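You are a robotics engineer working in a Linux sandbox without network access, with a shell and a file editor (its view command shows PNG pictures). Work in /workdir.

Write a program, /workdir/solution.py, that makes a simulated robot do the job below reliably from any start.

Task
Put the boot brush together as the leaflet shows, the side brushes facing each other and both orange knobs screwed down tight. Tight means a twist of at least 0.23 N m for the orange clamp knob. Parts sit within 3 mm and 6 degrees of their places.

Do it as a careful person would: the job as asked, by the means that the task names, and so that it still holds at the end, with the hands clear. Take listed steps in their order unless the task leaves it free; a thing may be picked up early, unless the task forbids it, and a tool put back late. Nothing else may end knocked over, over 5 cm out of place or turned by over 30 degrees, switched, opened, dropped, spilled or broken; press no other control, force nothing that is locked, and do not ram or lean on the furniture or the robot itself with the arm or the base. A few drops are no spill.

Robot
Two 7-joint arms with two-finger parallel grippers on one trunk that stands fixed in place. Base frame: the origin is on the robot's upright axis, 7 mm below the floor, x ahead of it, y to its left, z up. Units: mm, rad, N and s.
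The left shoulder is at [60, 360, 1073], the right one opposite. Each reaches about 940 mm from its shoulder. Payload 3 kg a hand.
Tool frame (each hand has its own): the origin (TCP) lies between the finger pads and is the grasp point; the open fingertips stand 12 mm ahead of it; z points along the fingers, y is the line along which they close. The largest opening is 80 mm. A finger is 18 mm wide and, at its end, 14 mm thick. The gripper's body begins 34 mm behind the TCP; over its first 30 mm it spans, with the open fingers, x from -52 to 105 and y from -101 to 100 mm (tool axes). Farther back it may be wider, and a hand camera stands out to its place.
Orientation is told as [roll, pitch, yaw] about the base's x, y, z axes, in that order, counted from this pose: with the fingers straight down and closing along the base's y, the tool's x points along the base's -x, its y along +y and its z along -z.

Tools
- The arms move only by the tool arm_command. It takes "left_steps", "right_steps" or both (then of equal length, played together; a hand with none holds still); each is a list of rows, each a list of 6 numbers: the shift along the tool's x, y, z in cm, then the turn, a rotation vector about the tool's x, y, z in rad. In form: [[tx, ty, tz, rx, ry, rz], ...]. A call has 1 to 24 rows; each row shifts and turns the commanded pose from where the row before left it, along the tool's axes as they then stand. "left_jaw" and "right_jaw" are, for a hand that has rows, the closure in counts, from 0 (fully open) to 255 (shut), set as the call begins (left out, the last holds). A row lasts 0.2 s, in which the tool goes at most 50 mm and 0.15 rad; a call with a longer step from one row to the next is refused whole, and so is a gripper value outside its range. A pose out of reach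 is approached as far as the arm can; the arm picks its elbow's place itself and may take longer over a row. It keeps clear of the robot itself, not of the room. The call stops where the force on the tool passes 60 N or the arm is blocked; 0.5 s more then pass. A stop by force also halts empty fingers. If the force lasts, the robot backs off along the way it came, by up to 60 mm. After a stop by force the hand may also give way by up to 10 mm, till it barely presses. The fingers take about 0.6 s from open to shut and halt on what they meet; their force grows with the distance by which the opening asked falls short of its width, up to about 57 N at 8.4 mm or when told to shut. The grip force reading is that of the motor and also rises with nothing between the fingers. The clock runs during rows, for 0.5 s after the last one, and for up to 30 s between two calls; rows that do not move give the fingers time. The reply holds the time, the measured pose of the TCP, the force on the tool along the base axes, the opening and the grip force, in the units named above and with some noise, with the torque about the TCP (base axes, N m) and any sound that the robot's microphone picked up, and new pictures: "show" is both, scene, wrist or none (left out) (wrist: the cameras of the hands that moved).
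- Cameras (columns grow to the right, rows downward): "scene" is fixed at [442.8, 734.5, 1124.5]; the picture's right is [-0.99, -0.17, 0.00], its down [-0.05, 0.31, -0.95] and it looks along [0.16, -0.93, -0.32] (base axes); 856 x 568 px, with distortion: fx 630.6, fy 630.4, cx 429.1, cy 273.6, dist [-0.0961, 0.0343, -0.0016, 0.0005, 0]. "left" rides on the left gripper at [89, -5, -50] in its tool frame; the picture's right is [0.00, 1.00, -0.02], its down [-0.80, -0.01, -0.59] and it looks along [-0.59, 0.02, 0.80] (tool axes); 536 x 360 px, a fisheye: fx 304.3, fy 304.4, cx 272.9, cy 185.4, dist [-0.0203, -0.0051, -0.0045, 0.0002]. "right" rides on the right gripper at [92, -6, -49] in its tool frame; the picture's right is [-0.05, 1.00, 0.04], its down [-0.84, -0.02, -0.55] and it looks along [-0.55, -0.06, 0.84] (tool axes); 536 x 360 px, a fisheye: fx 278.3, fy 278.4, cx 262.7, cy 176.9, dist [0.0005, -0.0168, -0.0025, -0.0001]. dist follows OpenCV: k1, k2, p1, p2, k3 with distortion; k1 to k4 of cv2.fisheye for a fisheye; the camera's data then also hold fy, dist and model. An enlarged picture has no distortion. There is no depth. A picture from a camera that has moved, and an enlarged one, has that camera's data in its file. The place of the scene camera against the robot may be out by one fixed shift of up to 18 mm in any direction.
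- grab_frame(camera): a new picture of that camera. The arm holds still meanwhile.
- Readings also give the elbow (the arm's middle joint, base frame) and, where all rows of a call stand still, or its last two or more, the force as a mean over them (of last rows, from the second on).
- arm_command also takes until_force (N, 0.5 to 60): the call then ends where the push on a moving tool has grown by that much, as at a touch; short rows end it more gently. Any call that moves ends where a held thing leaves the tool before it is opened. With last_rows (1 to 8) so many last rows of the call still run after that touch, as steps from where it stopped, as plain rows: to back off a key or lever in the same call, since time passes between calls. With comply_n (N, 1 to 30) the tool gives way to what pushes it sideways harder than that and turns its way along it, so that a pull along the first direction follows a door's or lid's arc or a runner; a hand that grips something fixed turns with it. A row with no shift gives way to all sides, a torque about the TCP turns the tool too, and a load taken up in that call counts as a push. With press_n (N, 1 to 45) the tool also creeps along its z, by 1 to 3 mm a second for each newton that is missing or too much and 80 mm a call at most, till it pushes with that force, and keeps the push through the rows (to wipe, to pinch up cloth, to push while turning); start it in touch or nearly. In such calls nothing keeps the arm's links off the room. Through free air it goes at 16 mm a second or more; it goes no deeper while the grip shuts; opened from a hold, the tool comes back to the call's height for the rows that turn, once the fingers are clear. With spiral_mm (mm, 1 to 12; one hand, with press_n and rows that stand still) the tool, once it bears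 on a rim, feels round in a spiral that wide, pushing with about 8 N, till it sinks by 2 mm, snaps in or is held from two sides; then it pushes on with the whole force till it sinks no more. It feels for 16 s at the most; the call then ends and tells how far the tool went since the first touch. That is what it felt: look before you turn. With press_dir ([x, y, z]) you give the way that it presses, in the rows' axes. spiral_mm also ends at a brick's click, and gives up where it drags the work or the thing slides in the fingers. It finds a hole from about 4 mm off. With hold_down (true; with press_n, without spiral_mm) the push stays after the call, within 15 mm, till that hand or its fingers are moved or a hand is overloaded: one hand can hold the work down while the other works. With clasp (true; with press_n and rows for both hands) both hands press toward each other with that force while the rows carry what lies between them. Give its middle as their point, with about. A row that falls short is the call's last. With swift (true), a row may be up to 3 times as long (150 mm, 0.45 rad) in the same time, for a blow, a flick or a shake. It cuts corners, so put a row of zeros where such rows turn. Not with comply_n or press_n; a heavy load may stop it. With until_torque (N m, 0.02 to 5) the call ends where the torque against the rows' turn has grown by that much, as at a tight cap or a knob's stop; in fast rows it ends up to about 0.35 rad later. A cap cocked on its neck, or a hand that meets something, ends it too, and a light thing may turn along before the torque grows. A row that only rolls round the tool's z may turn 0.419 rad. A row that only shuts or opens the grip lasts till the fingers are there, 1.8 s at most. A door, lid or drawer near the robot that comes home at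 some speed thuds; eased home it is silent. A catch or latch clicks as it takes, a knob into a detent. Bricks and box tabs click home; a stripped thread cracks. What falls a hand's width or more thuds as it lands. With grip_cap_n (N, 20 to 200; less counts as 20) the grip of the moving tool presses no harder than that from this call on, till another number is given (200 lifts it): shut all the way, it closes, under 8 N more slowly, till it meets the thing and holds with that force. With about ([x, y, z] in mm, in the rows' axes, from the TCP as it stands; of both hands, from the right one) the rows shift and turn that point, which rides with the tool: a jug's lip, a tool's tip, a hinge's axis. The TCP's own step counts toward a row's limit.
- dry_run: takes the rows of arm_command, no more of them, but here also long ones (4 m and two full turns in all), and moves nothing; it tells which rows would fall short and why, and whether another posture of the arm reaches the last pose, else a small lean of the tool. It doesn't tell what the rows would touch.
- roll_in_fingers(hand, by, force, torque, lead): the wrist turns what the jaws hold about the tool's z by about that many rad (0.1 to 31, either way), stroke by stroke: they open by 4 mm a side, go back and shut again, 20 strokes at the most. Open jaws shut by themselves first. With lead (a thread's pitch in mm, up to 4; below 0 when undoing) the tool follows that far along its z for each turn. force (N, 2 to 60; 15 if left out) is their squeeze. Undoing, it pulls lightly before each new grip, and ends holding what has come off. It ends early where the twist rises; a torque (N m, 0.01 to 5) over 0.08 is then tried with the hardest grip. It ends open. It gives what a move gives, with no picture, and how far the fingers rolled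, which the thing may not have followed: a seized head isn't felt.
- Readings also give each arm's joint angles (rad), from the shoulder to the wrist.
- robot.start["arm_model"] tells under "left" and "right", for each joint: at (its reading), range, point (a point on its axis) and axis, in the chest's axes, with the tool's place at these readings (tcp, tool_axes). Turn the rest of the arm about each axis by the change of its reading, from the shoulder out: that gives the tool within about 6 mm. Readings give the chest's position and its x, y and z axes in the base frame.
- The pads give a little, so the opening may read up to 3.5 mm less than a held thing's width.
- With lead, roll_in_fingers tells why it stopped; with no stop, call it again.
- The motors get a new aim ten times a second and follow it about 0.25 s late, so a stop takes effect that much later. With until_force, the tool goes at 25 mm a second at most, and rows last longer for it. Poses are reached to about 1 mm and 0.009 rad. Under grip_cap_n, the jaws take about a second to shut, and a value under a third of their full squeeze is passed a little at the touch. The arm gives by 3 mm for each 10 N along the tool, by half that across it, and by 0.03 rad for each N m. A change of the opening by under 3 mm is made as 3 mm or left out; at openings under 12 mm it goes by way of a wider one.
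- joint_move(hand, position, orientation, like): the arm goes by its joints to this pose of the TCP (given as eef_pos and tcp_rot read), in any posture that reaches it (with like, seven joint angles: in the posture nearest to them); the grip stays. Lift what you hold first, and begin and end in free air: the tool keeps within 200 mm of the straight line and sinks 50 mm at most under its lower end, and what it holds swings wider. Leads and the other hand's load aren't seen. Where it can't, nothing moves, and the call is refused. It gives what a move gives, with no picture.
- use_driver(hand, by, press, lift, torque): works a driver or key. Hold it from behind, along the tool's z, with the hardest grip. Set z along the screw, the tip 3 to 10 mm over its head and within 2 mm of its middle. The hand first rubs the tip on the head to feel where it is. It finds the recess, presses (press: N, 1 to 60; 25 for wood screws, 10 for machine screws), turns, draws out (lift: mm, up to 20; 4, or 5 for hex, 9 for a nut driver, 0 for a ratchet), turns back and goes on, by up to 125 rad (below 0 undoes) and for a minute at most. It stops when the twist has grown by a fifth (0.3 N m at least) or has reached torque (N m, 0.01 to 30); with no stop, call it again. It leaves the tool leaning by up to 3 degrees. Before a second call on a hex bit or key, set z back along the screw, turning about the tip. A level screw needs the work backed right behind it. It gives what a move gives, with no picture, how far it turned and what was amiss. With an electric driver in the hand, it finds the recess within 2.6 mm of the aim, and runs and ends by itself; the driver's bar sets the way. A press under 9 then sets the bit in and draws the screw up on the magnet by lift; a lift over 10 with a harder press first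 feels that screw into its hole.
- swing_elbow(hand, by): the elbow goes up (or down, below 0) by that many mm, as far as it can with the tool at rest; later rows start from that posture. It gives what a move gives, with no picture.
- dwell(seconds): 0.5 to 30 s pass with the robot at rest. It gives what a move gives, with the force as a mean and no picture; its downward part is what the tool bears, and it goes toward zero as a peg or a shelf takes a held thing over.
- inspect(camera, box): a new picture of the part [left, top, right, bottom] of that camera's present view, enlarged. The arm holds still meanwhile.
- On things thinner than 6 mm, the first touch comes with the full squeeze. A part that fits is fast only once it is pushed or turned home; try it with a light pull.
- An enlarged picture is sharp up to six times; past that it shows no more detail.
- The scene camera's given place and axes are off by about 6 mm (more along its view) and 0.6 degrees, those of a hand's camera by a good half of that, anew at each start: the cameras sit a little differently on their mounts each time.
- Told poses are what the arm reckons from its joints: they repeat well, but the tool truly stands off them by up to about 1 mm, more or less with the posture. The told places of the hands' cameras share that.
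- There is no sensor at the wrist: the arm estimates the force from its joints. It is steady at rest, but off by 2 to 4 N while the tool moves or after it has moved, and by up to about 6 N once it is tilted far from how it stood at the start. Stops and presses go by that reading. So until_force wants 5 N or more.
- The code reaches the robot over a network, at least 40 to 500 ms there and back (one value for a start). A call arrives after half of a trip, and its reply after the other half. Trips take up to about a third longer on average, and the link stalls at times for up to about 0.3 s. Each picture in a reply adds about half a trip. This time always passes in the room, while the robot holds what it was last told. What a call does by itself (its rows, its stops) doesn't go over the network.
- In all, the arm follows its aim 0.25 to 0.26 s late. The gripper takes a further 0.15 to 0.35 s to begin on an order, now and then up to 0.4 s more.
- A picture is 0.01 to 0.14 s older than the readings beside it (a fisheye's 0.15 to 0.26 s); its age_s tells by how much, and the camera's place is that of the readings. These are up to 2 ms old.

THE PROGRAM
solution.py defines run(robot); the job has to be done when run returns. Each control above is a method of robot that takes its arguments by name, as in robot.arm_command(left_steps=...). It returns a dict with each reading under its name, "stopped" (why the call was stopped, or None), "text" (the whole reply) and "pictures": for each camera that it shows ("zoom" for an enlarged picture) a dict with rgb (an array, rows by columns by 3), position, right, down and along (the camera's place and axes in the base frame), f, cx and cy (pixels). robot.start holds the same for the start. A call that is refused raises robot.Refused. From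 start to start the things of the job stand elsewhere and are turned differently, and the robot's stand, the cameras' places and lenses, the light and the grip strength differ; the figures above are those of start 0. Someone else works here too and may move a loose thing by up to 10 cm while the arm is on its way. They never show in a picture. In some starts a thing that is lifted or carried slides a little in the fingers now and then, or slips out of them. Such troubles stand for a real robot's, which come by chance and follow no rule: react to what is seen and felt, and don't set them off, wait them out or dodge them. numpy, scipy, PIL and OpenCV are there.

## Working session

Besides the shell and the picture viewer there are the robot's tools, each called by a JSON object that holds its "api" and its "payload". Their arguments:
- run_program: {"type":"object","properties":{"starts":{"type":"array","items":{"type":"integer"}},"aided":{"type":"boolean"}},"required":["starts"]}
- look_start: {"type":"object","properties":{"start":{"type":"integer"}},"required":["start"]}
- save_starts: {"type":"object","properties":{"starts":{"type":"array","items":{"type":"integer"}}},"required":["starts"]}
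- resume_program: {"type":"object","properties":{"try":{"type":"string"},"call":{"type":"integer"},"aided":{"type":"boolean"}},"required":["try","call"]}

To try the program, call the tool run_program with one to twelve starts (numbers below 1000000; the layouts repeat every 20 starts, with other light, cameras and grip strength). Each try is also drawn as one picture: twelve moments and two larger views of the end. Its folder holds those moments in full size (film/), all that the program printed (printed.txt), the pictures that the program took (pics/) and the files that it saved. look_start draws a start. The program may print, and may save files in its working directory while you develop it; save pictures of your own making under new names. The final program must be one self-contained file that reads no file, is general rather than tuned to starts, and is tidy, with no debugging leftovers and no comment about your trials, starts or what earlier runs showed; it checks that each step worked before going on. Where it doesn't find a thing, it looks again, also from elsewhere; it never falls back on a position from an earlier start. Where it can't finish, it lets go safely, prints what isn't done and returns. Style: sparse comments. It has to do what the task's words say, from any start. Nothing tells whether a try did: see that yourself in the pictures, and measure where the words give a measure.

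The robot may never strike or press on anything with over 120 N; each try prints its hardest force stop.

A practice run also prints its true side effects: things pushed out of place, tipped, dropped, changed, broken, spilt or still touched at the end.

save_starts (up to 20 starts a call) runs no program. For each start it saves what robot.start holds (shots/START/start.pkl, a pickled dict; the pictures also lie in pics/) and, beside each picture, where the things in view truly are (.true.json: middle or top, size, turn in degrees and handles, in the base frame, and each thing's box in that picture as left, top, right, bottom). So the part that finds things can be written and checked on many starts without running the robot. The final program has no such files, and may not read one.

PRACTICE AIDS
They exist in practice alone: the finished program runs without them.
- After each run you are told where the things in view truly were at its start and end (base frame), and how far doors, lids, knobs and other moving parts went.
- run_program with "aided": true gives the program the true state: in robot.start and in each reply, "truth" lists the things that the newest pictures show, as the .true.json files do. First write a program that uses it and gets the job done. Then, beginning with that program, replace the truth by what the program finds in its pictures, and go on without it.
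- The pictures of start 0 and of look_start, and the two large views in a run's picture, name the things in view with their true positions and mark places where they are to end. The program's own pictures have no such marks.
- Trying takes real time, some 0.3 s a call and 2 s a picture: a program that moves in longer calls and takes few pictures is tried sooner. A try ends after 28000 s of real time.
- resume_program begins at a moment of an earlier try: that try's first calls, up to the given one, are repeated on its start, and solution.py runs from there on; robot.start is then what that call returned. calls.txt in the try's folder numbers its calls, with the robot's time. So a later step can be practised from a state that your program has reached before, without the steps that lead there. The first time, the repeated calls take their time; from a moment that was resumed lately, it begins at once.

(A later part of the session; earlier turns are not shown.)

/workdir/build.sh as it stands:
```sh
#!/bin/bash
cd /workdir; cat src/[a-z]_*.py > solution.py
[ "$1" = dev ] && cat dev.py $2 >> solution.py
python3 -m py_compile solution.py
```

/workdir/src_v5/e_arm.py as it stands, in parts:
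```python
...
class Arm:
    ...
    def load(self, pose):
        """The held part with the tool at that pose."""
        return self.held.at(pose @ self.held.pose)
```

```bash
cd /workdir
cat > gq.py <<'EOF'
import sys,glob,pickle,numpy as np
for d in [d for r in sys.argv[1:] for d in sorted(glob.glob('runs/%s_*'%r))]:
    o=[]
    for side,c,r,marks in pickle.load(open(d+'/gauge.pkl','rb')):
        m=np.array(marks[1:]);rel=(m[:,1]-m[:,2]+180)%360-180
        i=int(round(np.interp(0,np.maximum.accumulate(rel)+1e-3*np.arange(len(rel)),m[:,0])))
        z=r[r[:,0]==1][2:];lag=(r[:,1]-r[:,2]-np.mean(z[:,1]-z[:,2]))/.03;tw=r[:,3]-z[:,3].mean()
        if rel.max()<0: i=37+np.argmax(np.convolve(lag[37:],np.ones(7)/7,'same'))
        s=slice(i-3,i+4)
        o.append('%s lag %.2f read %.2f undo %.2f%s'%(side[0],lag[s].mean(),tw[s].mean(),-lag[22:24].mean(),' (pads slip first)' if rel.max()<0 else ''))
    print(d[-3:],' | '.join(o))
EOF
python3 gq.py 063 066 067 068 069 070 071 072; python3 gp.py 068 069 070 071 072 >/dev/null
```

```text
535 r lag 0.01 read 0.17 undo 0.28 | r lag 0.29 read 0.37 undo 0.28
555 r lag 0.62 read 0.63 undo 0.59 | r lag 0.56 read 0.56 undo 0.50
547 l lag 0.34 read 0.46 undo 0.60 | r lag 0.34 read 0.48 undo 0.54
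575 r lag 0.42 read 0.89 undo 0.59 | r lag 0.34 read 0.22 undo 0.52
554 l lag 0.58 read 0.51 undo 0.62 | r lag 0.46 read 0.48 undo 0.65
540 l lag 0.56 read 0.54 undo 0.66 | l lag 0.66 read 0.76 undo 0.50
543 l lag 0.31 read 0.45 undo 0.55 (pads slip first) | r lag 0.32 read 0.37 undo 0.60
551 r lag 0.28 read 0.38 undo 0.53 | l lag 0.46 read 0.53 undo 0.65
```

View /workdir/tmp/gauge_068.png

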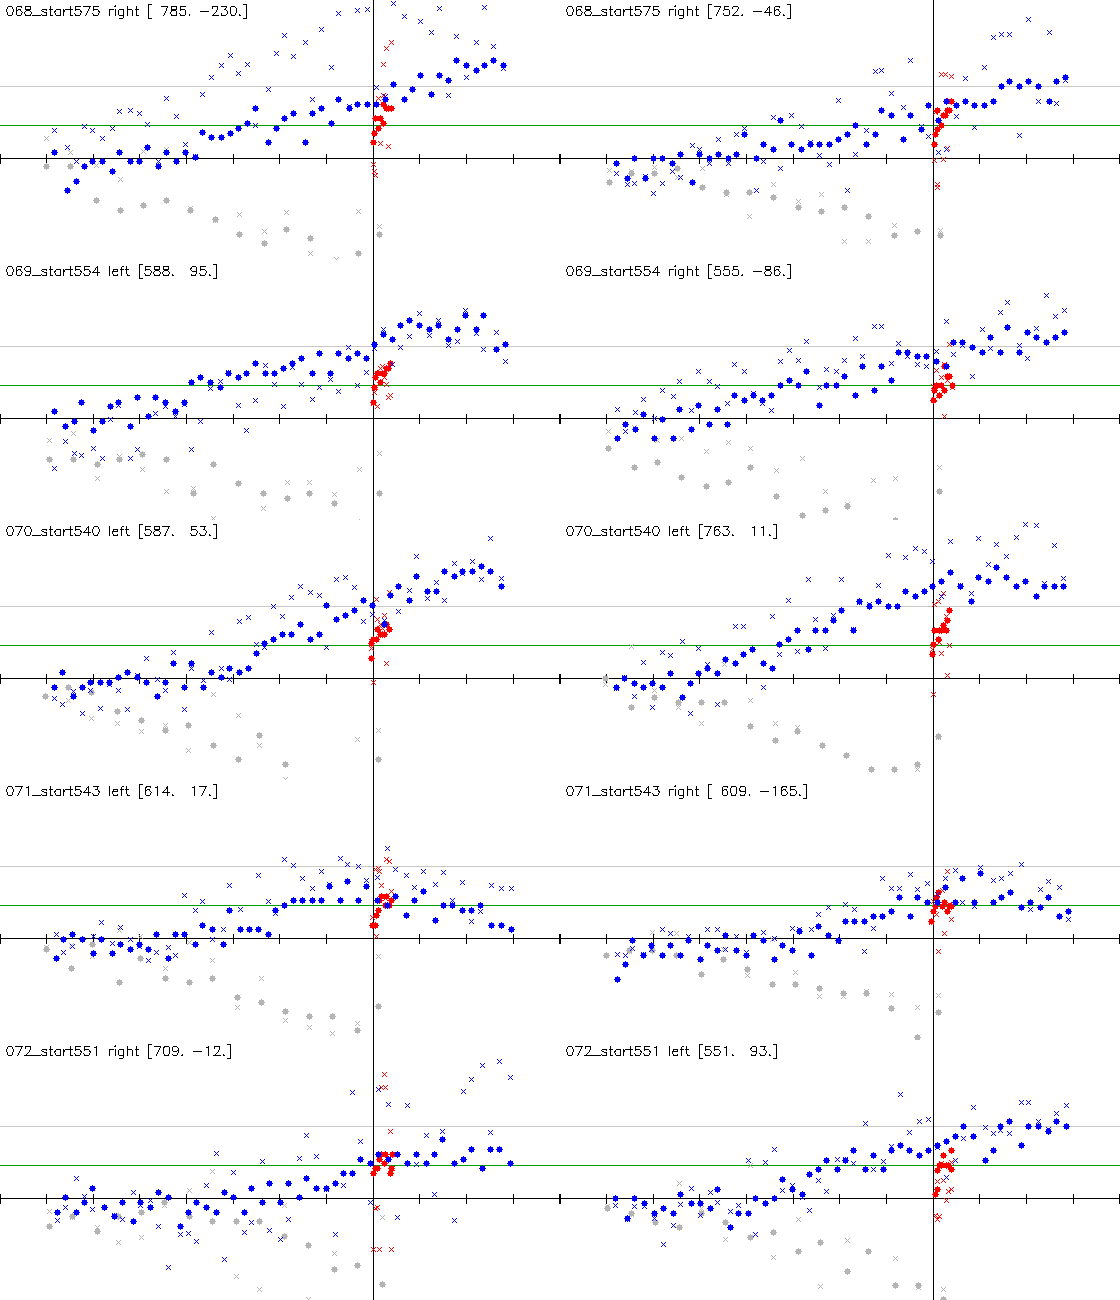

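{"api": "resume_program", "payload": {"try": "065_start546", "call": 502, "aided": true}}

```text
start 546: the program ran to its end; ended at 1359 s after 211 calls; force stops 0; side effects: none; picture: runs/073_start546/film.png
truly, at the start (base frame, mm): boot brush base middle [743.0, -73.0, 786.0], turned -107.0 degrees; flat tread brush middle [582.0, -14.0, 758.0], turned 82.0 degrees; black riser middle [524.0, 156.0, 759.0], turned 149.0 degrees; dark side brush middle [558.0, -176.0, 754.0], turned -177.0 degrees; flat tread brush middle [734.0, 240.0, 758.0], turned -82.0 degrees; black riser middle [727.0, -262.0, 759.0], turned 9.0 degrees; dark side brush middle [839.0, -286.0, 754.0], turned 38.0 degrees; orange clamp knob middle [627.0, -206.0, 747.0], turned -94.0 degrees; orange clamp knob middle [639.0, -268.0, 747.0], turned -178.0 degrees; silver stud middle [569.0, 338.0, 761.0], turned -117.0 degrees; red heel stud middle [590.0, 378.0, 763.0], turned -117.0 degrees; silver stud middle [610.0, 418.0, 761.0], turned -117.0 degrees; long stud block middle [600.0, 398.0, 748.0], turned -117.0 degrees; silver stud middle [631.0, 458.0, 761.0], turned -117.0 degrees; short stud block middle [592.0, 588.0, 748.0], turned -91.0 degrees
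truly, at the end (base frame, mm): boot brush base middle [742.0, -73.0, 786.0], turned -107.0 degrees; flat tread brush middle [712.0, -64.0, 769.0], turned 73.0 degrees; black riser middle [768.0, 14.0, 771.0], turned 73.0 degrees; dark side brush middle [765.0, 3.0, 807.0], turned -107.0 degrees; flat tread brush middle [773.0, -82.0, 769.0], turned -107.0 degrees; black riser middle [716.0, -160.0, 771.0], turned -107.0 degrees; dark side brush middle [720.0, -149.0, 807.0], turned 73.0 degrees; orange clamp knob middle [769.0, 14.0, 830.0], turned -149.0 degrees; orange clamp knob middle [716.0, -160.0, 830.0], turned -152.0 degrees; red heel stud middle [590.0, 378.0, 763.0], turned -117.0 degrees; silver stud middle [569.0, 338.0, 761.0], turned -117.0 degrees; silver stud middle [610.0, 418.0, 761.0], turned -117.0 degrees; silver stud middle [631.0, 458.0, 761.0], turned -117.0 degrees; long stud block middle [600.0, 398.0, 748.0], turned -117.0 degrees; short stud block middle [592.0, 588.0, 748.0], turned -91.0 degrees
left [769.  14. 830.] [(21, 1.0, 0.0), (36, -39.0, 0.0), (46, -28.0, 0.0), (56, -17.0, 0.0), (66, -7.0, 0.0), (76, 1.0, 0.0), (86, 3.0, 0.0)]
right [ 716. -160.  830.] [(21, 1.0, 0.0), (36, -39.0, 0.0), (46, -28.0, 0.0), (56, -18.0, 0.0), (66, -8.0, 0.0), (76, -1.0, 0.0), (86, 1.0, 0.0)]
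```

{"api": "resume_program", "payload": {"try": "065_start552", "call": 519, "aided": true}}

```text
start 552: the program ran to its end; ended at 1298 s after 211 calls; force stops 0; side effects: none; picture: runs/074_start552/film.png
truly, at the start (base frame, mm): boot brush base middle [672.0, 97.0, 788.0], turned -68.0 degrees; flat tread brush middle [635.0, 387.0, 761.0], turned -46.0 degrees; black riser middle [812.0, 139.0, 762.0], turned -2.0 degrees; dark side brush middle [492.0, 337.0, 757.0], turned 178.0 degrees; flat tread brush middle [640.0, -98.0, 761.0], turned -57.0 degrees; black riser middle [789.0, -186.0, 762.0], turned -135.0 degrees; dark side brush middle [484.0, -126.0, 757.0], turned -140.0 degrees; orange clamp knob middle [665.0, 259.0, 750.0], turned -45.0 degrees; orange clamp knob middle [749.0, -90.0, 750.0], turned 95.0 degrees; silver stud middle [555.0, 495.0, 764.0], turned -70.0 degrees; red heel stud middle [539.0, 537.0, 767.0], turned -70.0 degrees
truly, at the end (base frame, mm): boot brush base middle [675.0, 97.0, 788.0], turned -80.0 degrees; flat tread brush middle [705.0, 102.0, 772.0], turned -80.0 degrees; black riser middle [660.0, 184.0, 773.0], turned -80.0 degrees; dark side brush middle [662.0, 172.0, 808.0], turned -80.0 degrees; flat tread brush middle [645.0, 92.0, 772.0], turned 100.0 degrees; black riser middle [690.0, 11.0, 773.0], turned -80.0 degrees; dark side brush middle [688.0, 22.0, 808.0], turned 99.0 degrees; orange clamp knob middle [660.0, 184.0, 831.0], turned 117.0 degrees; orange clamp knob middle [690.0, 10.0, 831.0], turned 155.0 degrees; silver stud middle [555.0, 495.0, 764.0], turned -70.0 degrees; red heel stud middle [539.0, 537.0, 767.0], turned -70.0 degrees; long stud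 block middle [531.0, 558.0, 751.0], turned -70.0 degrees
left [638. 178. 831.] [(21, 2.0, 1.0), (36, -39.0, 1.0), (46, -29.0, 1.0), (56, -18.0, 1.0), (66, -7.0, 1.0), (76, 4.0, 2.0), (86, 15.0, 6.0)]
left [690.  11. 831.] [(21, 1.0, 0.0), (36, 321.0, 0.0), (46, 331.0, 0.0), (56, 342.0, 0.0), (66, -8.0, 1.0), (76, 3.0, 3.0), (86, 14.0, 7.0)]
```

{"api": "resume_program", "payload": {"try": "065_start553", "call": 481, "aided": true}}

```text
start 553: the program ran to its end; ended at 1373 s after 211 calls; force stops 0; side effects: none; picture: runs/075_start553/film.png
truly, at the start (base frame, mm): boot brush base middle [691.0, 9.0, 796.0], turned -124.0 degrees; flat tread brush middle [762.0, 230.0, 767.0], turned 179.0 degrees; black riser middle [561.0, 299.0, 768.0], turned -65.0 degrees; dark side brush middle [513.0, 127.0, 763.0], turned 76.0 degrees; flat tread brush middle [512.0, -70.0, 767.0], turned -44.0 degrees; black riser middle [539.0, -218.0, 768.0], turned -62.0 degrees; dark side brush middle [725.0, -226.0, 763.0], turned 7.0 degrees; orange clamp knob middle [632.0, 242.0, 756.0], turned -98.0 degrees; orange clamp knob middle [448.0, -180.0, 756.0], turned 150.0 degrees; silver stud middle [523.0, 422.0, 770.0], turned -148.0 degrees; red heel stud middle [561.0, 446.0, 772.0], turned -148.0 degrees; silver stud middle [599.0, 470.0, 770.0], turned -148.0 degrees; long stud block middle [580.0, 458.0, 756.0], turned -148.0 degrees; silver stud middle [637.0, 494.0, 770.0], turned -148.0 degrees
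truly, at the end (base frame, mm): boot brush base middle [690.0, 14.0, 796.0], turned -144.0 degrees; flat tread brush middle [671.0, 40.0, 779.0], turned -144.0 degrees; black riser middle [766.0, 68.0, 780.0], turned 32.0 degrees; dark side brush middle [755.0, 61.0, 817.0], turned -147.0 degrees; flat tread brush middle [709.0, -13.0, 779.0], turned 36.0 degrees; black riser middle [615.0, -41.0, 780.0], turned -145.0 degrees; dark side brush middle [625.0, -33.0, 817.0], turned 35.0 degrees; orange clamp knob middle [766.0, 68.0, 841.0], turned 100.0 degrees; orange clamp knob middle [614.0, -40.0, 841.0], turned -40.0 degrees; silver stud middle [523.0, 422.0, 770.0], turned -148.0 degrees; red heel stud middle [561.0, 446.0, 772.0], turned -148.0 degrees; silver stud middle [599.0, 470.0, 770.0], turned -148.0 degrees; long stud block middle [580.0, 458.0, 756.0], turned -148.0 degrees; silver stud middle [637.0, 494.0, 770.0], turned -148.0 degrees
left [746.  87. 841.] [(21, 1.0, 0.0), (36, -39.0, 0.0), (46, -29.0, 0.0), (56, -18.0, 1.0), (66, -8.0, 1.0), (76, 3.0, 4.0), (86, 14.0, 10.0)]
right [613. -42. 841.] [(21, 1.0, 1.0), (36, -40.0, 0.0), (46, -29.0, 1.0), (56, -19.0, 1.0), (66, -8.0, 2.0), (76, 2.0, 4.0), (86, 14.0, 8.0)]
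```

{"api": "resume_program", "payload": {"try": "065_start556", "call": 434, "aided": true}}

```text
start 556: the program ran to its end; ended at 1081 s after 211 calls; force stops 0; side effects: none; picture: runs/076_start556/film.png
truly, at the start (base frame, mm): boot brush base middle [675.0, -22.0, 784.0], turned 97.0 degrees; flat tread brush middle [767.0, 217.0, 757.0], turned 15.0 degrees; black riser middle [504.0, 39.0, 758.0], turned -151.0 degrees; dark side brush middle [576.0, 181.0, 753.0], turned -119.0 degrees; flat tread brush middle [717.0, -222.0, 757.0], turned 47.0 degrees; black riser middle [542.0, -255.0, 758.0], turned -104.0 degrees; dark side brush middle [491.0, -169.0, 753.0], turned -2.0 degrees; orange clamp knob middle [558.0, 287.0, 746.0], turned -116.0 degrees; orange clamp knob middle [823.0, -122.0, 746.0], turned -57.0 degrees; silver stud middle [474.0, 376.0, 760.0], turned -134.0 degrees; red heel stud middle [506.0, 408.0, 763.0], turned -134.0 degrees; silver stud middle [537.0, 440.0, 760.0], turned -134.0 degrees; long stud block middle [522.0, 424.0, 747.0], turned -134.0 degrees
truly, at the end (base frame, mm): boot brush base middle [668.0, -24.0, 784.0], turned 80.0 degrees; flat tread brush middle [638.0, -19.0, 768.0], turned -100.0 degrees; black riser middle [653.0, -111.0, 769.0], turned -100.0 degrees; dark side brush middle [681.0, 52.0, 804.0], turned -100.0 degrees; flat tread brush middle [699.0, -29.0, 768.0], turned 80.0 degrees; black riser middle [683.0, 64.0, 769.0], turned -100.0 degrees; dark side brush middle [655.0, -100.0, 804.0], turned 81.0 degrees; orange clamp knob middle [683.0, 64.0, 827.0], turned -117.0 degrees; orange clamp knob middle [653.0, -111.0, 827.0], turned -70.0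 degrees; red heel stud middle [506.0, 408.0, 763.0], turned -134.0 degrees; silver stud middle [474.0, 376.0, 760.0], turned -134.0 degrees; silver stud middle [537.0, 440.0, 760.0], turned -134.0 degrees; silver stud middle [569.0, 472.0, 760.0], turned -134.0 degrees; long stud block middle [522.0, 424.0, 747.0], turned -134.0 degrees; short stud block middle [579.0, 694.0, 760.0], turned -106.0 degrees
truly, parts that move: light switch rocker turns from -7 (shut) to 7 (open) degrees: 7 at the start, 7 to 7 on the way, 7 at the end
left [667.  64. 827.] [(21, 1.0, 1.0), (36, -39.0, 1.0), (46, -28.0, 1.0), (56, -17.0, 1.0), (66, -7.0, 2.0), (76, 3.0, 4.0), (86, 14.0, 10.0)]
right [ 655. -111.  827.] [(21, 2.0, 0.0), (36, -40.0, 0.0), (46, -28.0, 1.0), (56, -17.0, 1.0), (66, -6.0, 1.0), (76, 4.0, 2.0), (86, 15.0, 6.0)]
```

{"api": "resume_program", "payload": {"try": "065_start559", "call": 386, "aided": true}}

```text
start 559: the program ran to its end; ended at 1025 s after 211 calls; force stops 0; side effects: none; picture: runs/077_start559/film.png
truly, at the start (base frame, mm): boot brush base middle [588.0, 92.0, 782.0], turned -95.0 degrees; flat tread brush middle [412.0, 167.0, 753.0], turned -43.0 degrees; black riser middle [414.0, 288.0, 754.0], turned 17.0 degrees; dark side brush middle [602.0, -120.0, 749.0], turned -7.0 degrees; flat tread brush middle [634.0, 317.0, 753.0], turned 173.0 degrees; black riser middle [385.0, -107.0, 754.0], turned -27.0 degrees; dark side brush middle [421.0, 27.0, 749.0], turned -30.0 degrees; orange clamp knob middle [506.0, 300.0, 741.0], turned 36.0 degrees; orange clamp knob middle [459.0, -139.0, 741.0], turned -15.0 degrees; silver stud middle [459.0, 406.0, 755.0], turned -93.0 degrees; red heel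 stud middle [461.0, 451.0, 758.0], turned -93.0 degrees; silver stud middle [463.0, 495.0, 755.0], turned -93.0 degrees; long stud block middle [462.0, 473.0, 742.0], turned -93.0 degrees; silver stud middle [466.0, 540.0, 755.0], turned -93.0 degrees; boot brush leaflet middle [843.0, 37.0, 876.0], turned -89.0 degrees
truly, at the end (base frame, mm): boot brush base middle [581.0, 94.0, 782.0], turned -112.0 degrees; flat tread brush middle [611.0, 81.0, 765.0], turned -112.0 degrees; black riser middle [615.0, 182.0, 766.0], turned -112.0 degrees; dark side brush middle [550.0, 19.0, 803.0], turned 68.0 degrees; flat tread brush middle [551.0, 106.0, 765.0], turned 68.0 degrees; black riser middle [546.0, 7.0, 766.0], turned 68.0 degrees; dark side brush middle [610.0, 169.0, 803.0], turned -112.0 degrees; orange clamp knob middle [546.0, 7.0, 827.0], turned 101.0 degrees; orange clamp knob middle [615.0, 181.0, 827.0], turned 49.0 degrees; red heel stud middle [461.0, 451.0, 758.0], turned -93.0 degrees; silver stud middle [459.0, 406.0, 755.0], turned -93.0 degrees; silver stud middle [463.0, 495.0, 755.0], turned -93.0 degrees; long stud block middle [462.0, 473.0, 742.0], turned -93.0 degrees; silver stud middle [466.0, 540.0, 755.0], turned -93.0 degrees
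truly, parts that move: light switch rocker turns from -7 (shut) to 7 (open) degrees: 7 at the start, 7 to 7 on the way, 7 at the end
left [577.  -2. 827.] [(21, 2.0, 1.0), (36, -39.0, 0.0), (46, -29.0, 0.0), (56, -18.0, 1.0), (66, -8.0, 1.0), (76, 2.0, 3.0), (86, 11.0, 6.0)]
left [615. 182. 827.] [(21, 1.0, 1.0), (36, -39.0, 1.0), (46, -29.0, 1.0), (56, -18.0, 1.0), (66, -7.0, 2.0), (76, 3.0, 6.0), (86, 13.0, 10.0)]
```

```bash
cd /workdir && ./build.sh && cmp solution.py tmp/solution_v5.py && echo "clean v5 restored" && python3 gq.py 073 074 075 076 077
```

```text
clean v5 restored
546 l lag 0.36 read 0.39 undo 0.48 | r lag 0.24 read 0.38 undo 0.58
552 l lag 0.35 read 0.42 undo 0.43 | l lag 0.37 read 0.49 undo 0.49
553 l lag 0.43 read 0.63 undo 0.67 | r lag 0.58 read 0.67 undo 0.76
556 l lag 0.38 read 0.44 undo 0.46 | r lag 0.19 read 0.31 undo 0.45
559 l lag 0.46 read 0.71 undo 0.59 | l lag 0.35 read 0.38 undo 0.51
```

```bash
cd /workdir; cmp solution.py tmp/solution_v5.py && echo clean; grep -n "#" solution.py | grep -v -- "-----"
```

```text
clean
135:        # One row a sample: point, direction and the normals of the two faces that meet there.
157:# Proportions of the kit in mm; its true scale is measured at the base.
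283:# The wrist joint may stand anywhere on a circle behind the hand.
302:# The mix of red, green and blue that falls from a material to its surroundings.
539:# Mean and spread of log(red / green), log(green) and log(blue / green), counted from the table's.
881:        # The commanded pose is never reported, so it is averaged from the measured ones.
921:# How far above its seat a part may appear and still be in it; a knob is anywhere along its thread.
1227:# How far under its top an upright part is gripped, and the height of its foot when it first meets its seat.
1465:# The mean twist, over so many last readings, that is safely above the 0.23 N m asked for.
1700:        # A slight lift keeps the leading edge from digging in.
```

{"api": "run_program", "payload": {"starts": [561,562,564,565,568,569,570,577,578]}}

```text
start 561: the program ran to its end; ended at 964 s after 441 calls; force stops 0; side effects: none; picture: runs/078_start561/film.png
truly, at the start (base frame, mm): boot brush base middle [634.0, 96.0, 794.0], turned 46.0 degrees; flat tread brush middle [399.0, 194.0, 764.0], turned 156.0 degrees; black riser middle [457.0, 288.0, 766.0], turned 9.0 degrees; dark side brush middle [619.0, 366.0, 761.0], turned -130.0 degrees; flat tread brush middle [503.0, -160.0, 764.0], turned 78.0 degrees; black riser middle [428.0, -91.0, 766.0], turned 175.0 degrees; dark side brush middle [671.0, -105.0, 761.0], turned 73.0 degrees; orange clamp knob middle [431.0, 383.0, 753.0], turned -151.0 degrees; orange clamp knob middle [396.0, -204.0, 753.0], turned 162.0 degrees; silver stud middle [449.0, 516.0, 767.0], turned -38.0 degrees
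truly, at the end (base frame, mm): boot brush base middle [634.0, 96.0, 794.0], turned 46.0 degrees; flat tread brush middle [610.0, 119.0, 776.0], turned 46.0 degrees; black riser middle [699.0, 164.0, 778.0], turned 46.0 degrees; dark side brush middle [690.0, 155.0, 815.0], turned -134.0 degrees; flat tread brush middle [658.0, 73.0, 776.0], turned 46.0 degrees; black riser middle [569.0, 28.0, 778.0], turned -138.0 degrees; dark side brush middle [578.0, 37.0, 815.0], turned 46.0 degrees; orange clamp knob middle [699.0, 164.0, 839.0], turned -67.0 degrees; orange clamp knob middle [569.0, 28.0, 839.0], turned 69.0 degrees; silver stud middle [449.0, 516.0, 767.0], turned -38.0 degrees; red heel stud middle [414.0, 544.0, 769.0], turned -38.0 degrees; silver stud middle [378.0, 572.0, 767.0], turned -38.0 degrees; long stud block middle [396.0, 558.0, 754.0], turned -38.0 degrees; silver stud middle [343.0, 599.0, 767.0], turned -38.0 degrees
truly, parts that move: light switch rocker turns from -7 (shut) to 7 (open) degrees: 7 at the start, 7 to 7 on the way, 7 at the end
Looking again: the riser is not where it was

start 562: the program ran to its end; ended at 828 s after 410 calls; force stops 0; side effects: none; picture: runs/078_start562/film.png
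truly, at the start (base frame, mm): boot brush base middle [641.0, -8.0, 790.0], turned -53.0 degrees; flat tread brush middle [470.0, 47.0, 761.0], turned 72.0 degrees; black riser middle [561.0, 278.0, 763.0], turned 149.0 degrees; dark side brush middle [476.0, -82.0, 757.0], turned -113.0 degrees; flat tread brush middle [649.0, 206.0, 761.0], turned 11.0 degrees; black riser middle [387.0, -3.0, 763.0], turned 126.0 degrees; dark side brush middle [679.0, -203.0, 757.0], turned -100.0 degrees; orange clamp knob middle [428.0, 302.0, 750.0], turned 148.0 degrees; orange clamp knob middle [562.0, -186.0, 750.0], turned 154.0 degrees; boot brush leaflet middle [861.0, 118.0, 878.0], turned -84.0 degrees; silver stud middle [434.0, 386.0, 763.0], turned -111.0 degrees; red heel stud middle [450.0, 428.0, 766.0], turned -111.0 degrees; silver stud middle [466.0, 470.0, 763.0], turned -111.0 degrees; long stud block middle [458.0, 449.0, 750.0], turned -111.0 degrees; light switch rocker middle [1027.0, 256.0, 1244.0], turned to 7.0 degrees (shut -7.0, open 7.0); silver stud middle [481.0, 513.0, 763.0], turned -111.0 degrees
truly, at the end (base frame, mm): boot brush base middle [641.0, -8.0, 790.0], turned -53.0 degrees; flat tread brush middle [667.0, 11.0, 773.0], turned 127.0 degrees; black riser middle [697.0, -84.0, 774.0], turned 126.0 degrees; dark side brush middle [593.0, 57.0, 812.0], turned -54.0 degrees; flat tread brush middle [615.0, -28.0, 773.0], turned 127.0 degrees; black riser middle [584.0, 67.0, 774.0], turned 127.0 degrees; dark side brush middle [690.0, -73.0, 812.0], turned 127.0 degrees; orange clamp knob middle [585.0, 68.0, 836.0], turned 99.0 degrees; orange clamp knob middle [697.0, -83.0, 836.0], turned -167.0 degrees; red heel stud middle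 [450.0, 428.0, 766.0], turned -111.0 degrees; silver stud middle [466.0, 470.0, 763.0], turned -111.0 degrees; silver stud middle [434.0, 386.0, 763.0], turned -111.0 degrees; long stud block middle [458.0, 449.0, 750.0], turned -111.0 degrees
truly, parts that move: light switch rocker turns from -7 (shut) to 7 (open) degrees: 7 at the start, 7 to 7 on the way, 7 at the end

start 564: the program ran to its end; ended at 889 s after 463 calls; force stops 0; side effects: none; picture: runs/078_start564/film.png
truly, at the start (base frame, mm): boot brush base middle [711.0, -88.0, 781.0], turned 87.0 degrees; flat tread brush middle [701.0, 166.0, 753.0], turned -33.0 degrees; black riser middle [528.0, 183.0, 754.0], turned -125.0 degrees; dark side brush middle [507.0, 87.0, 749.0], turned -174.0 degrees; flat tread brush middle [746.0, -281.0, 753.0], turned -138.0 degrees; black riser middle [611.0, -311.0, 754.0], turned 122.0 degrees; dark side brush middle [552.0, -201.0, 749.0], turned 118.0 degrees; orange clamp knob middle [561.0, 253.0, 742.0], turned 48.0 degrees; orange clamp knob middle [470.0, -236.0, 742.0], turned -144.0 degrees; silver stud middle [632.0, 367.0, 756.0], turned -59.0 degrees; red heel stud middle [609.0, 406.0, 759.0], turned -59.0 degrees; silver stud middle [586.0, 445.0, 756.0], turned -59.0 degrees; long stud block middle [598.0, 425.0, 743.0], turned -59.0 degrees
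truly, at the end (base frame, mm): boot brush base middle [712.0, -87.0, 781.0], turned 86.0 degrees; flat tread brush middle [681.0, -85.0, 764.0], turned -94.0 degrees; black riser middle [705.0, -176.0, 766.0], turned 88.0 degrees; dark side brush middle [706.0, -164.0, 801.0], turned 86.0 degrees; flat tread brush middle [742.0, -90.0, 764.0], turned -95.0 degrees; black riser middle [719.0, 2.0, 766.0], turned 85.0 degrees; dark side brush middle [718.0, -10.0, 801.0], turned -94.0 degrees; orange clamp knob middle [719.0, 2.0, 824.0], turned -126.0 degrees; orange clamp knob middle [705.0, -176.0, 824.0], turned 144.0 degrees; silver stud middle [563.0, 483.0, 756.0], turned -59.0 degrees; silver stud middle [586.0, 445.0, 756.0], turned -59.0 degrees; red heel stud middle [609.0, 406.0, 759.0], turned -59.0 degrees; long stud block middle [598.0, 425.0, 743.0], turned -59.0 degrees; silver stud middle [632.0, 367.0, 756.0], turned -59.0 degrees; short stud block middle [514.0, 623.0, 743.0], turned -90.0 degrees
Looking again: the tread brush slipped out of the fingers
Looking again: the base is not in sight

start 565: the program ran to its end; ended at 885 s after 452 calls; force stops 0; side effects: none; picture: runs/078_start565/film.png
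truly, at the start (base frame, mm): boot brush base middle [576.0, -19.0, 794.0], turned -86.0 degrees; flat tread brush middle [472.0, 220.0, 767.0], turned 71.0 degrees; black riser middle [453.0, 86.0, 768.0], turned -123.0 degrees; dark side brush middle [656.0, 214.0, 763.0], turned 20.0 degrees; flat tread brush middle [402.0, -38.0, 767.0], turned 37.0 degrees; black riser middle [689.0, 8.0, 768.0], turned 37.0 degrees; dark side brush middle [693.0, -190.0, 763.0], turned -177.0 degrees; orange clamp knob middle [681.0, 319.0, 756.0], turned -14.0 degrees; orange clamp knob middle [562.0, -208.0, 756.0], turned -171.0 degrees; boot brush leaflet middle [856.0, 13.0, 891.0], turned -86.0 degrees; silver stud middle [358.0, 376.0, 770.0], turned -120.0 degrees; red heel stud middle [381.0, 414.0, 773.0], turned -120.0 degrees
truly, at the end (base frame, mm): boot brush base middle [576.0, -19.0, 794.0], turned -89.0 degrees; flat tread brush middle [545.0, -20.0, 778.0], turned -89.0 degrees; black riser middle [574.0, 70.0, 779.0], turned -88.0 degrees; dark side brush middle [574.0, 58.0, 814.0], turned -89.0 degrees; flat tread brush middle [608.0, -18.0, 778.0], turned -89.0 degrees; black riser middle [578.0, -107.0, 779.0], turned 88.0 degrees; dark side brush middle [579.0, -95.0, 814.0], turned 91.0 degrees; orange clamp knob middle [578.0, -107.0, 837.0], turned -114.0 degrees; orange clamp knob middle [574.0, 70.0, 837.0], turned -165.0 degrees; silver stud middle [403.0, 453.0, 770.0], turned -120.0 degrees; silver stud middle [426.0, 492.0, 770.0], turned -120.0 degrees; red heel stud middle [381.0, 414.0, 773.0], turned -120.0 degrees; long stud block middle [392.0, 434.0, 757.0], turned -120.0 degrees; silver stud middle [358.0, 376.0, 770.0], turned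 -120.0 degrees; short stud block middle [390.0, 687.0, 757.0], turned -87.0 degrees
Looking again: the tread brush slipped out of the fingers
Looking again: the riser slipped out of the fingers

start 568: the program ran to its end; ended at 907 s after 440 calls; force stops 0; side effects: none; picture: runs/078_start568/film.png
truly, at the start (base frame, mm): boot brush base middle [655.0, -3.0, 793.0], turned -88.0 degrees; flat tread brush middle [575.0, 203.0, 764.0], turned 63.0 degrees; black riser middle [450.0, 132.0, 765.0], turned -165.0 degrees; dark side brush middle [729.0, 304.0, 760.0], turned 55.0 degrees; flat tread brush middle [509.0, -247.0, 764.0], turned -118.0 degrees; black riser middle [651.0, -221.0, 765.0], turned 2.0 degrees; dark side brush middle [479.0, 2.0, 760.0], turned -89.0 degrees; orange clamp knob middle [621.0, 300.0, 752.0], turned 79.0 degrees; orange clamp knob middle [439.0, -160.0, 752.0], turned -80.0 degrees; silver stud middle [521.0, 348.0, 766.0], turned -75.0 degrees; red heel stud middle [510.0, 391.0, 769.0], turned -75.0 degrees; long stud block middle [504.0, 413.0, 753.0], turned -75.0 degrees; silver stud middle [498.0, 435.0, 766.0], turned -75.0 degrees; silver stud middle [486.0, 478.0, 766.0], turned -75.0 degrees; boot brush leaflet middle [893.0, -36.0, 877.0], turned -96.0 degrees; stud leaflet middle [949.0, 462.0, 877.0], turned -91.0 degrees
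truly, at the end (base frame, mm): boot brush base middle [658.0, -2.0, 793.0], turned -88.0 degrees; flat tread brush middle [691.0, -1.0, 776.0], turned -88.0 degrees; black riser middle [661.0, -96.0, 777.0], turned 92.0 degrees; dark side brush middle [661.0, -84.0, 814.0], turned 92.0 degrees; flat tread brush middle [625.0, -3.0, 776.0], turned -88.0 degrees; black riser middle [655.0, 93.0, 777.0], turned 92.0 degrees; dark side brush middle [656.0, 80.0, 814.0], turned -88.0 degrees; orange clamp knob middle [655.0, 93.0, 839.0], turned 145.0 degrees; orange clamp knob middle [661.0, -96.0, 839.0], turned 145.0 degrees; red heel stud middle [510.0, 391.0, 769.0], turned -75.0 degrees; silver stud middle [498.0, 435.0, 766.0], turned -75.0 degrees; silver stud middle [486.0, 478.0, 766.0], turned -75.0 degrees; silver stud middle [521.0, 348.0, 766.0], turned -75.0 degrees; long stud block middle [504.0, 413.0, 753.0], turned -75.0 degrees
truly, parts that move: light switch rocker turns from -7 (shut) to 7 (open) degrees: 7 at the start, 7 to 7 on the way, 7 at the end

start 569: the program ran to its end; ended at 1108 s after 535 calls; force stops 0; side effects: none; picture: runs/078_start569/film.png
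truly, at the start (base frame, mm): boot brush base middle [680.0, 35.0, 788.0], turned -133.0 degrees; flat tread brush middle [740.0, -208.0, 760.0], turned 18.0 degrees; black riser middle [479.0, 163.0, 762.0], turned 17.0 degrees; dark side brush middle [494.0, -72.0, 756.0], turned -24.0 degrees; flat tread brush middle [717.0, 228.0, 760.0], turned -31.0 degrees; black riser middle [536.0, -240.0, 762.0], turned 58.0 degrees; dark side brush middle [588.0, 349.0, 756.0], turned 116.0 degrees; orange clamp knob middle [403.0, -40.0, 749.0], turned -21.0 degrees; orange clamp knob middle [410.0, -142.0, 749.0], turned 68.0 degrees; silver stud middle [413.0, 456.0, 763.0], turned -139.0 degrees; red heel stud middle [447.0, 486.0, 766.0], turned -139.0 degrees; silver stud middle [481.0, 515.0, 763.0], turned -139.0 degrees; long stud block middle [464.0, 501.0, 750.0], turned -139.0 degrees; silver stud middle [515.0, 545.0, 763.0], turned -139.0 degrees
truly, at the end (base frame, mm): boot brush base middle [681.0, 35.0, 788.0], turned -133.0 degrees; flat tread brush middle [704.0, 14.0, 772.0], turned 47.0 degrees; black riser middle [743.0, 102.0, 773.0], turned 48.0 degrees; dark side brush middle [627.0, -22.0, 809.0], turned 47.0 degrees; flat tread brush middle [657.0, 57.0, 772.0], turned -133.0 degrees; black riser middle [619.0, -32.0, 773.0], turned 47.0 degrees; dark side brush middle [734.0, 93.0, 809.0], turned -133.0 degrees; orange clamp knob middle [743.0, 102.0, 832.0], turned -164.0 degrees; orange clamp knob middle [619.0, -32.0, 832.0], turned 58.0 degrees; red heel stud middle [447.0, 486.0, 766.0], turned -139.0 degrees; silver stud middle [413.0, 456.0, 763.0], turned -139.0 degrees; silver stud middle [481.0, 515.0, 763.0], turned -139.0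 degrees; silver stud middle [515.0, 545.0, 763.0], turned -139.0 degrees; long stud block middle [464.0, 501.0, 750.0], turned -139.0 degrees; short stud block middle [477.0, 702.0, 750.0], turned -101.0 degrees
truly, parts that move: light switch rocker turns from -7 (shut) to 7 (open) degrees: 7 at the start, 7 to 7 on the way, 7 at the end
Looking again: the tread brush slipped out of the fingers

start 570: the program ran to its end; ended at 808 s after 386 calls; force stops 0; side effects: none; picture: runs/078_start570/film.png
truly, at the start (base frame, mm): boot brush base middle [607.0, 10.0, 785.0], turned 10.0 degrees; flat tread brush middle [547.0, -169.0, 755.0], turned 164.0 degrees; black riser middle [580.0, 324.0, 757.0], turned -147.0 degrees; dark side brush middle [664.0, 162.0, 751.0], turned 106.0 degrees; flat tread brush middle [510.0, 238.0, 755.0], turned 87.0 degrees; black riser middle [434.0, -162.0, 757.0], turned 84.0 degrees; dark side brush middle [410.0, -60.0, 751.0], turned -59.0 degrees; orange clamp knob middle [396.0, 251.0, 744.0], turned -118.0 degrees; orange clamp knob middle [365.0, -153.0, 744.0], turned -113.0 degrees; silver stud middle [415.0, 437.0, 758.0], turned -134.0 degrees; red heel stud middle [446.0, 470.0, 760.0], turned -134.0 degrees; silver stud middle [477.0, 502.0, 758.0], turned -134.0 degrees; long stud block middle [462.0, 486.0, 745.0], turned -134.0 degrees; silver stud middle [508.0, 535.0, 758.0], turned -134.0 degrees; boot brush leaflet middle [851.0, -4.0, 869.0], turned -94.0 degrees
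truly, at the end (base frame, mm): boot brush base middle [608.0, 10.0, 785.0], turned 10.0 degrees; flat tread brush middle [602.0, 42.0, 767.0], turned 10.0 degrees; black riser middle [515.0, -6.0, 769.0], turned -170.0 degrees; dark side brush middle [687.0, 24.0, 806.0], turned -170.0 degrees; flat tread brush middle [613.0, -22.0, 767.0], turned 10.0 degrees; black riser middle [701.0, 26.0, 769.0], turned -170.0 degrees; dark side brush middle [527.0, -4.0, 806.0], turned 10.0 degrees; orange clamp knob middle [515.0, -7.0, 830.0], turned 58.0 degrees; orange clamp knob middle [700.0, 26.0, 830.0], turned -127.0 degrees; red heel stud middle [446.0, 470.0, 760.0], turned -134.0 degrees; silver stud middle [415.0, 437.0, 758.0], turned -134.0 degrees; silver stud middle [477.0, 502.0, 758.0], turned -134.0 degrees; silver stud middle [508.0, 535.0, 758.0], turned -134.0 degrees; long stud block middle [462.0, 486.0, 745.0], turned -134.0 degrees

start 577: the program ran to its end; ended at 1015 s after 458 calls; force stops 0; side effects: none; picture: runs/078_start577/film.png
truly, at the start (base frame, mm): boot brush base middle [614.0, -79.0, 790.0], turned -69.0 degrees; flat tread brush middle [614.0, 187.0, 762.0], turned -59.0 degrees; black riser middle [798.0, 47.0, 763.0], turned -104.0 degrees; dark side brush middle [745.0, -237.0, 758.0], turned 136.0 degrees; flat tread brush middle [744.0, 172.0, 762.0], turned 14.0 degrees; black riser middle [652.0, -281.0, 763.0], turned -129.0 degrees; dark side brush middle [847.0, -211.0, 758.0], turned -171.0 degrees; orange clamp knob middle [494.0, -118.0, 751.0], turned 68.0 degrees; orange clamp knob middle [561.0, -265.0, 751.0], turned -100.0 degrees; silver stud middle [566.0, 340.0, 766.0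], turned -68.0 degrees; red heel stud middle [549.0, 382.0, 768.0], turned -68.0 degrees; long stud block middle [541.0, 403.0, 752.0], turned -68.0 degrees; silver stud middle [532.0, 424.0, 766.0], turned -68.0 degrees
truly, at the end (base frame, mm): boot brush base middle [613.0, -79.0, 790.0], turned -69.0 degrees; flat tread brush middle [643.0, -68.0, 773.0], turned -69.0 degrees; black riser middle [645.0, -162.0, 775.0], turned -69.0 degrees; dark side brush middle [587.0, -7.0, 810.0], turned -69.0 degrees; flat tread brush middle [584.0, -90.0, 773.0], turned -69.0 degrees; black riser middle [582.0, 4.0, 775.0], turned -72.0 degrees; dark side brush middle [641.0, -151.0, 810.0], turned 111.0 degrees; orange clamp knob middle [645.0, -162.0, 833.0], turned 163.0 degrees; orange clamp knob middle [582.0, 4.0, 833.0], turned -66.0 degrees; silver stud middle [515.0, 465.0, 766.0], turned -68.0 degrees; silver stud middle [532.0, 424.0, 766.0], turned -68.0 degrees; red heel stud middle [549.0, 382.0, 768.0], turned -68.0 degrees; long stud block middle [541.0, 403.0, 752.0], turned -68.0 degrees; silver stud middle [566.0, 340.0, 766.0], turned -68.0 degrees; short stud block middle [519.0, 610.0, 752.0], turned -86.0 degrees
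Looking again: the side brush slipped out of the fingers

start 578: the program ran to its end; ended at 882 s after 443 calls; force stops 0; side effects: none; picture: runs/078_start578/film.png
truly, at the start (base frame, mm): boot brush base middle [672.0, -2.0, 778.0], turned -170.0 degrees; flat tread brush middle [509.0, 89.0, 750.0], turned -104.0 degrees; black riser middle [609.0, 121.0, 751.0], turned -101.0 degrees; dark side brush middle [745.0, 147.0, 746.0], turned 72.0 degrees; flat tread brush middle [446.0, -64.0, 750.0], turned -101.0 degrees; black riser middle [611.0, -250.0, 751.0], turned -23.0 degrees; dark side brush middle [662.0, -154.0, 746.0], turned 88.0 degrees; orange clamp knob middle [512.0, 200.0, 739.0], turned -147.0 degrees; orange clamp knob middle [542.0, -174.0, 739.0], turned 173.0 degrees; silver stud middle [555.0, 397.0, 753.0], turned -94.0 degrees; red heel stud middle [558.0, 441.0, 755.0], turned -94.0 degrees; long stud block middle [559.0, 464.0, 740.0], turned -94.0 degrees; silver stud middle [560.0, 486.0, 753.0], turned -94.0 degrees; silver stud middle [563.0, 531.0, 753.0], turned -94.0 degrees
truly, at the end (base frame, mm): boot brush base middle [672.0, -3.0, 778.0], turned -170.0 degrees; flat tread brush middle [678.0, -34.0, 761.0], turned 10.0 degrees; black riser middle [583.0, -19.0, 763.0], turned -169.0 degrees; dark side brush middle [595.0, -16.0, 799.0], turned 10.0 degrees; flat tread brush middle [667.0, 29.0, 761.0], turned -170.0 degrees; black riser middle [762.0, 13.0, 763.0], turned -169.0 degrees; dark side brush middle [750.0, 11.0, 799.0], turned -170.0 degrees; orange clamp knob middle [762.0, 13.0, 822.0], turned 165.0 degrees; orange clamp knob middle [583.0, -18.0, 822.0], turned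 -58.0 degrees; red heel stud middle [558.0, 441.0, 755.0], turned -94.0 degrees; silver stud middle [555.0, 397.0, 753.0], turned -94.0 degrees; silver stud middle [560.0, 486.0, 753.0], turned -94.0 degrees; long stud block middle [559.0, 464.0, 740.0], turned -94.0 degrees; silver stud middle [563.0, 531.0, 753.0], turned -94.0 degrees
```

```bash
cd /workdir && cmp solution.py runs/078_start578/solution.py && cmp solution.py runs/065_start540/solution.py && echo "solution.py = the file tried in runs 065 and 078"; grep -h "" runs/065_*/printed.txt runs/078_*/printed.txt | grep -v "^truly" | sed -E 's/the (tread brush|side brush|riser|knob)/a part/' | cut -c1-70 | sort | uniq -c; grep -l slipped runs/065_*/printed.txt runs/078_*/printed.txt | wc -l
python3 - <<'EOF'
import glob,cv2,numpy as np
ims=[]
for d in sorted(glob.glob('/workdir/runs/065_*')+glob.glob('/workdir/runs/078_*')):
    im=cv2.imread(d+'/film.png')[400:600,960:1280].copy();cv2.putText(im,d[-3:],(10,190),0,.6,(0,255,255),2);ims.append(im)
ims+=[ims[0]*0]*(25-len(ims))
cv2.imwrite('/workdir/tmp/ends_v5.png',np.vstack([np.hstack(ims[i:i+5]) for i in range(0,25,5)]))
EOF
```

```text
solution.py = the file tried in runs 065 and 078
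      2 Looking again: a part is not where it was
     11 Looking again: a part slipped out of the fingers
      1 Looking again: stopped in row 2 (left hand): the force on the tool cha
      1 Looking again: the base is not in sight
8
```

View /workdir/tmp/ends_v5.png

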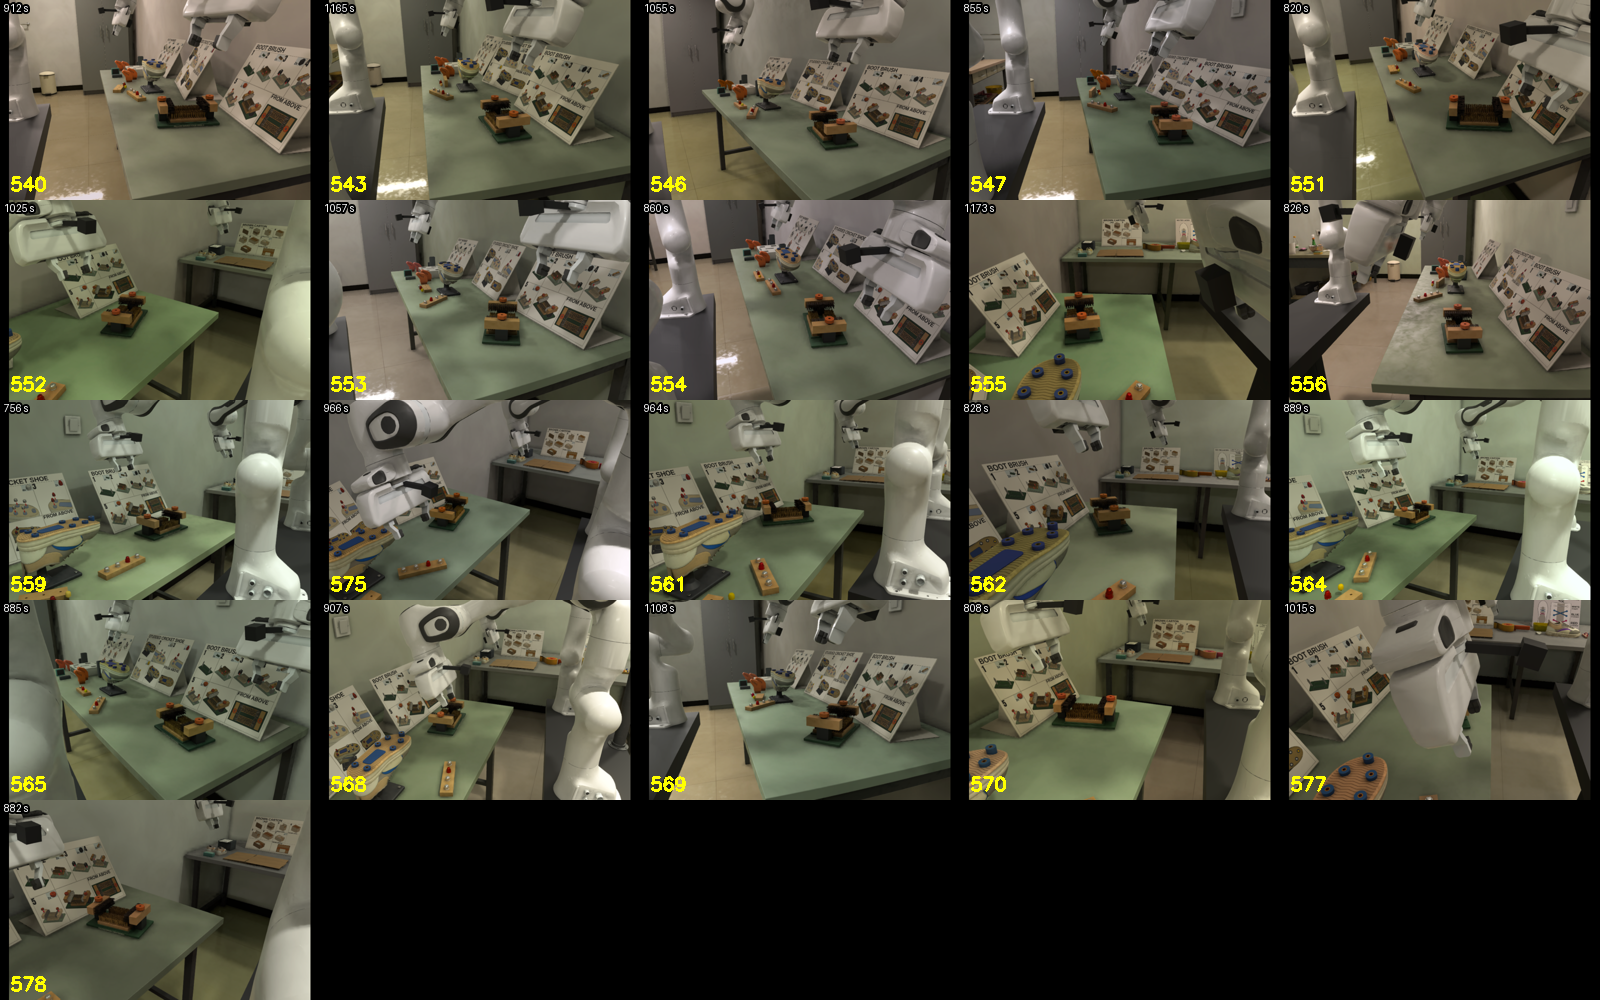

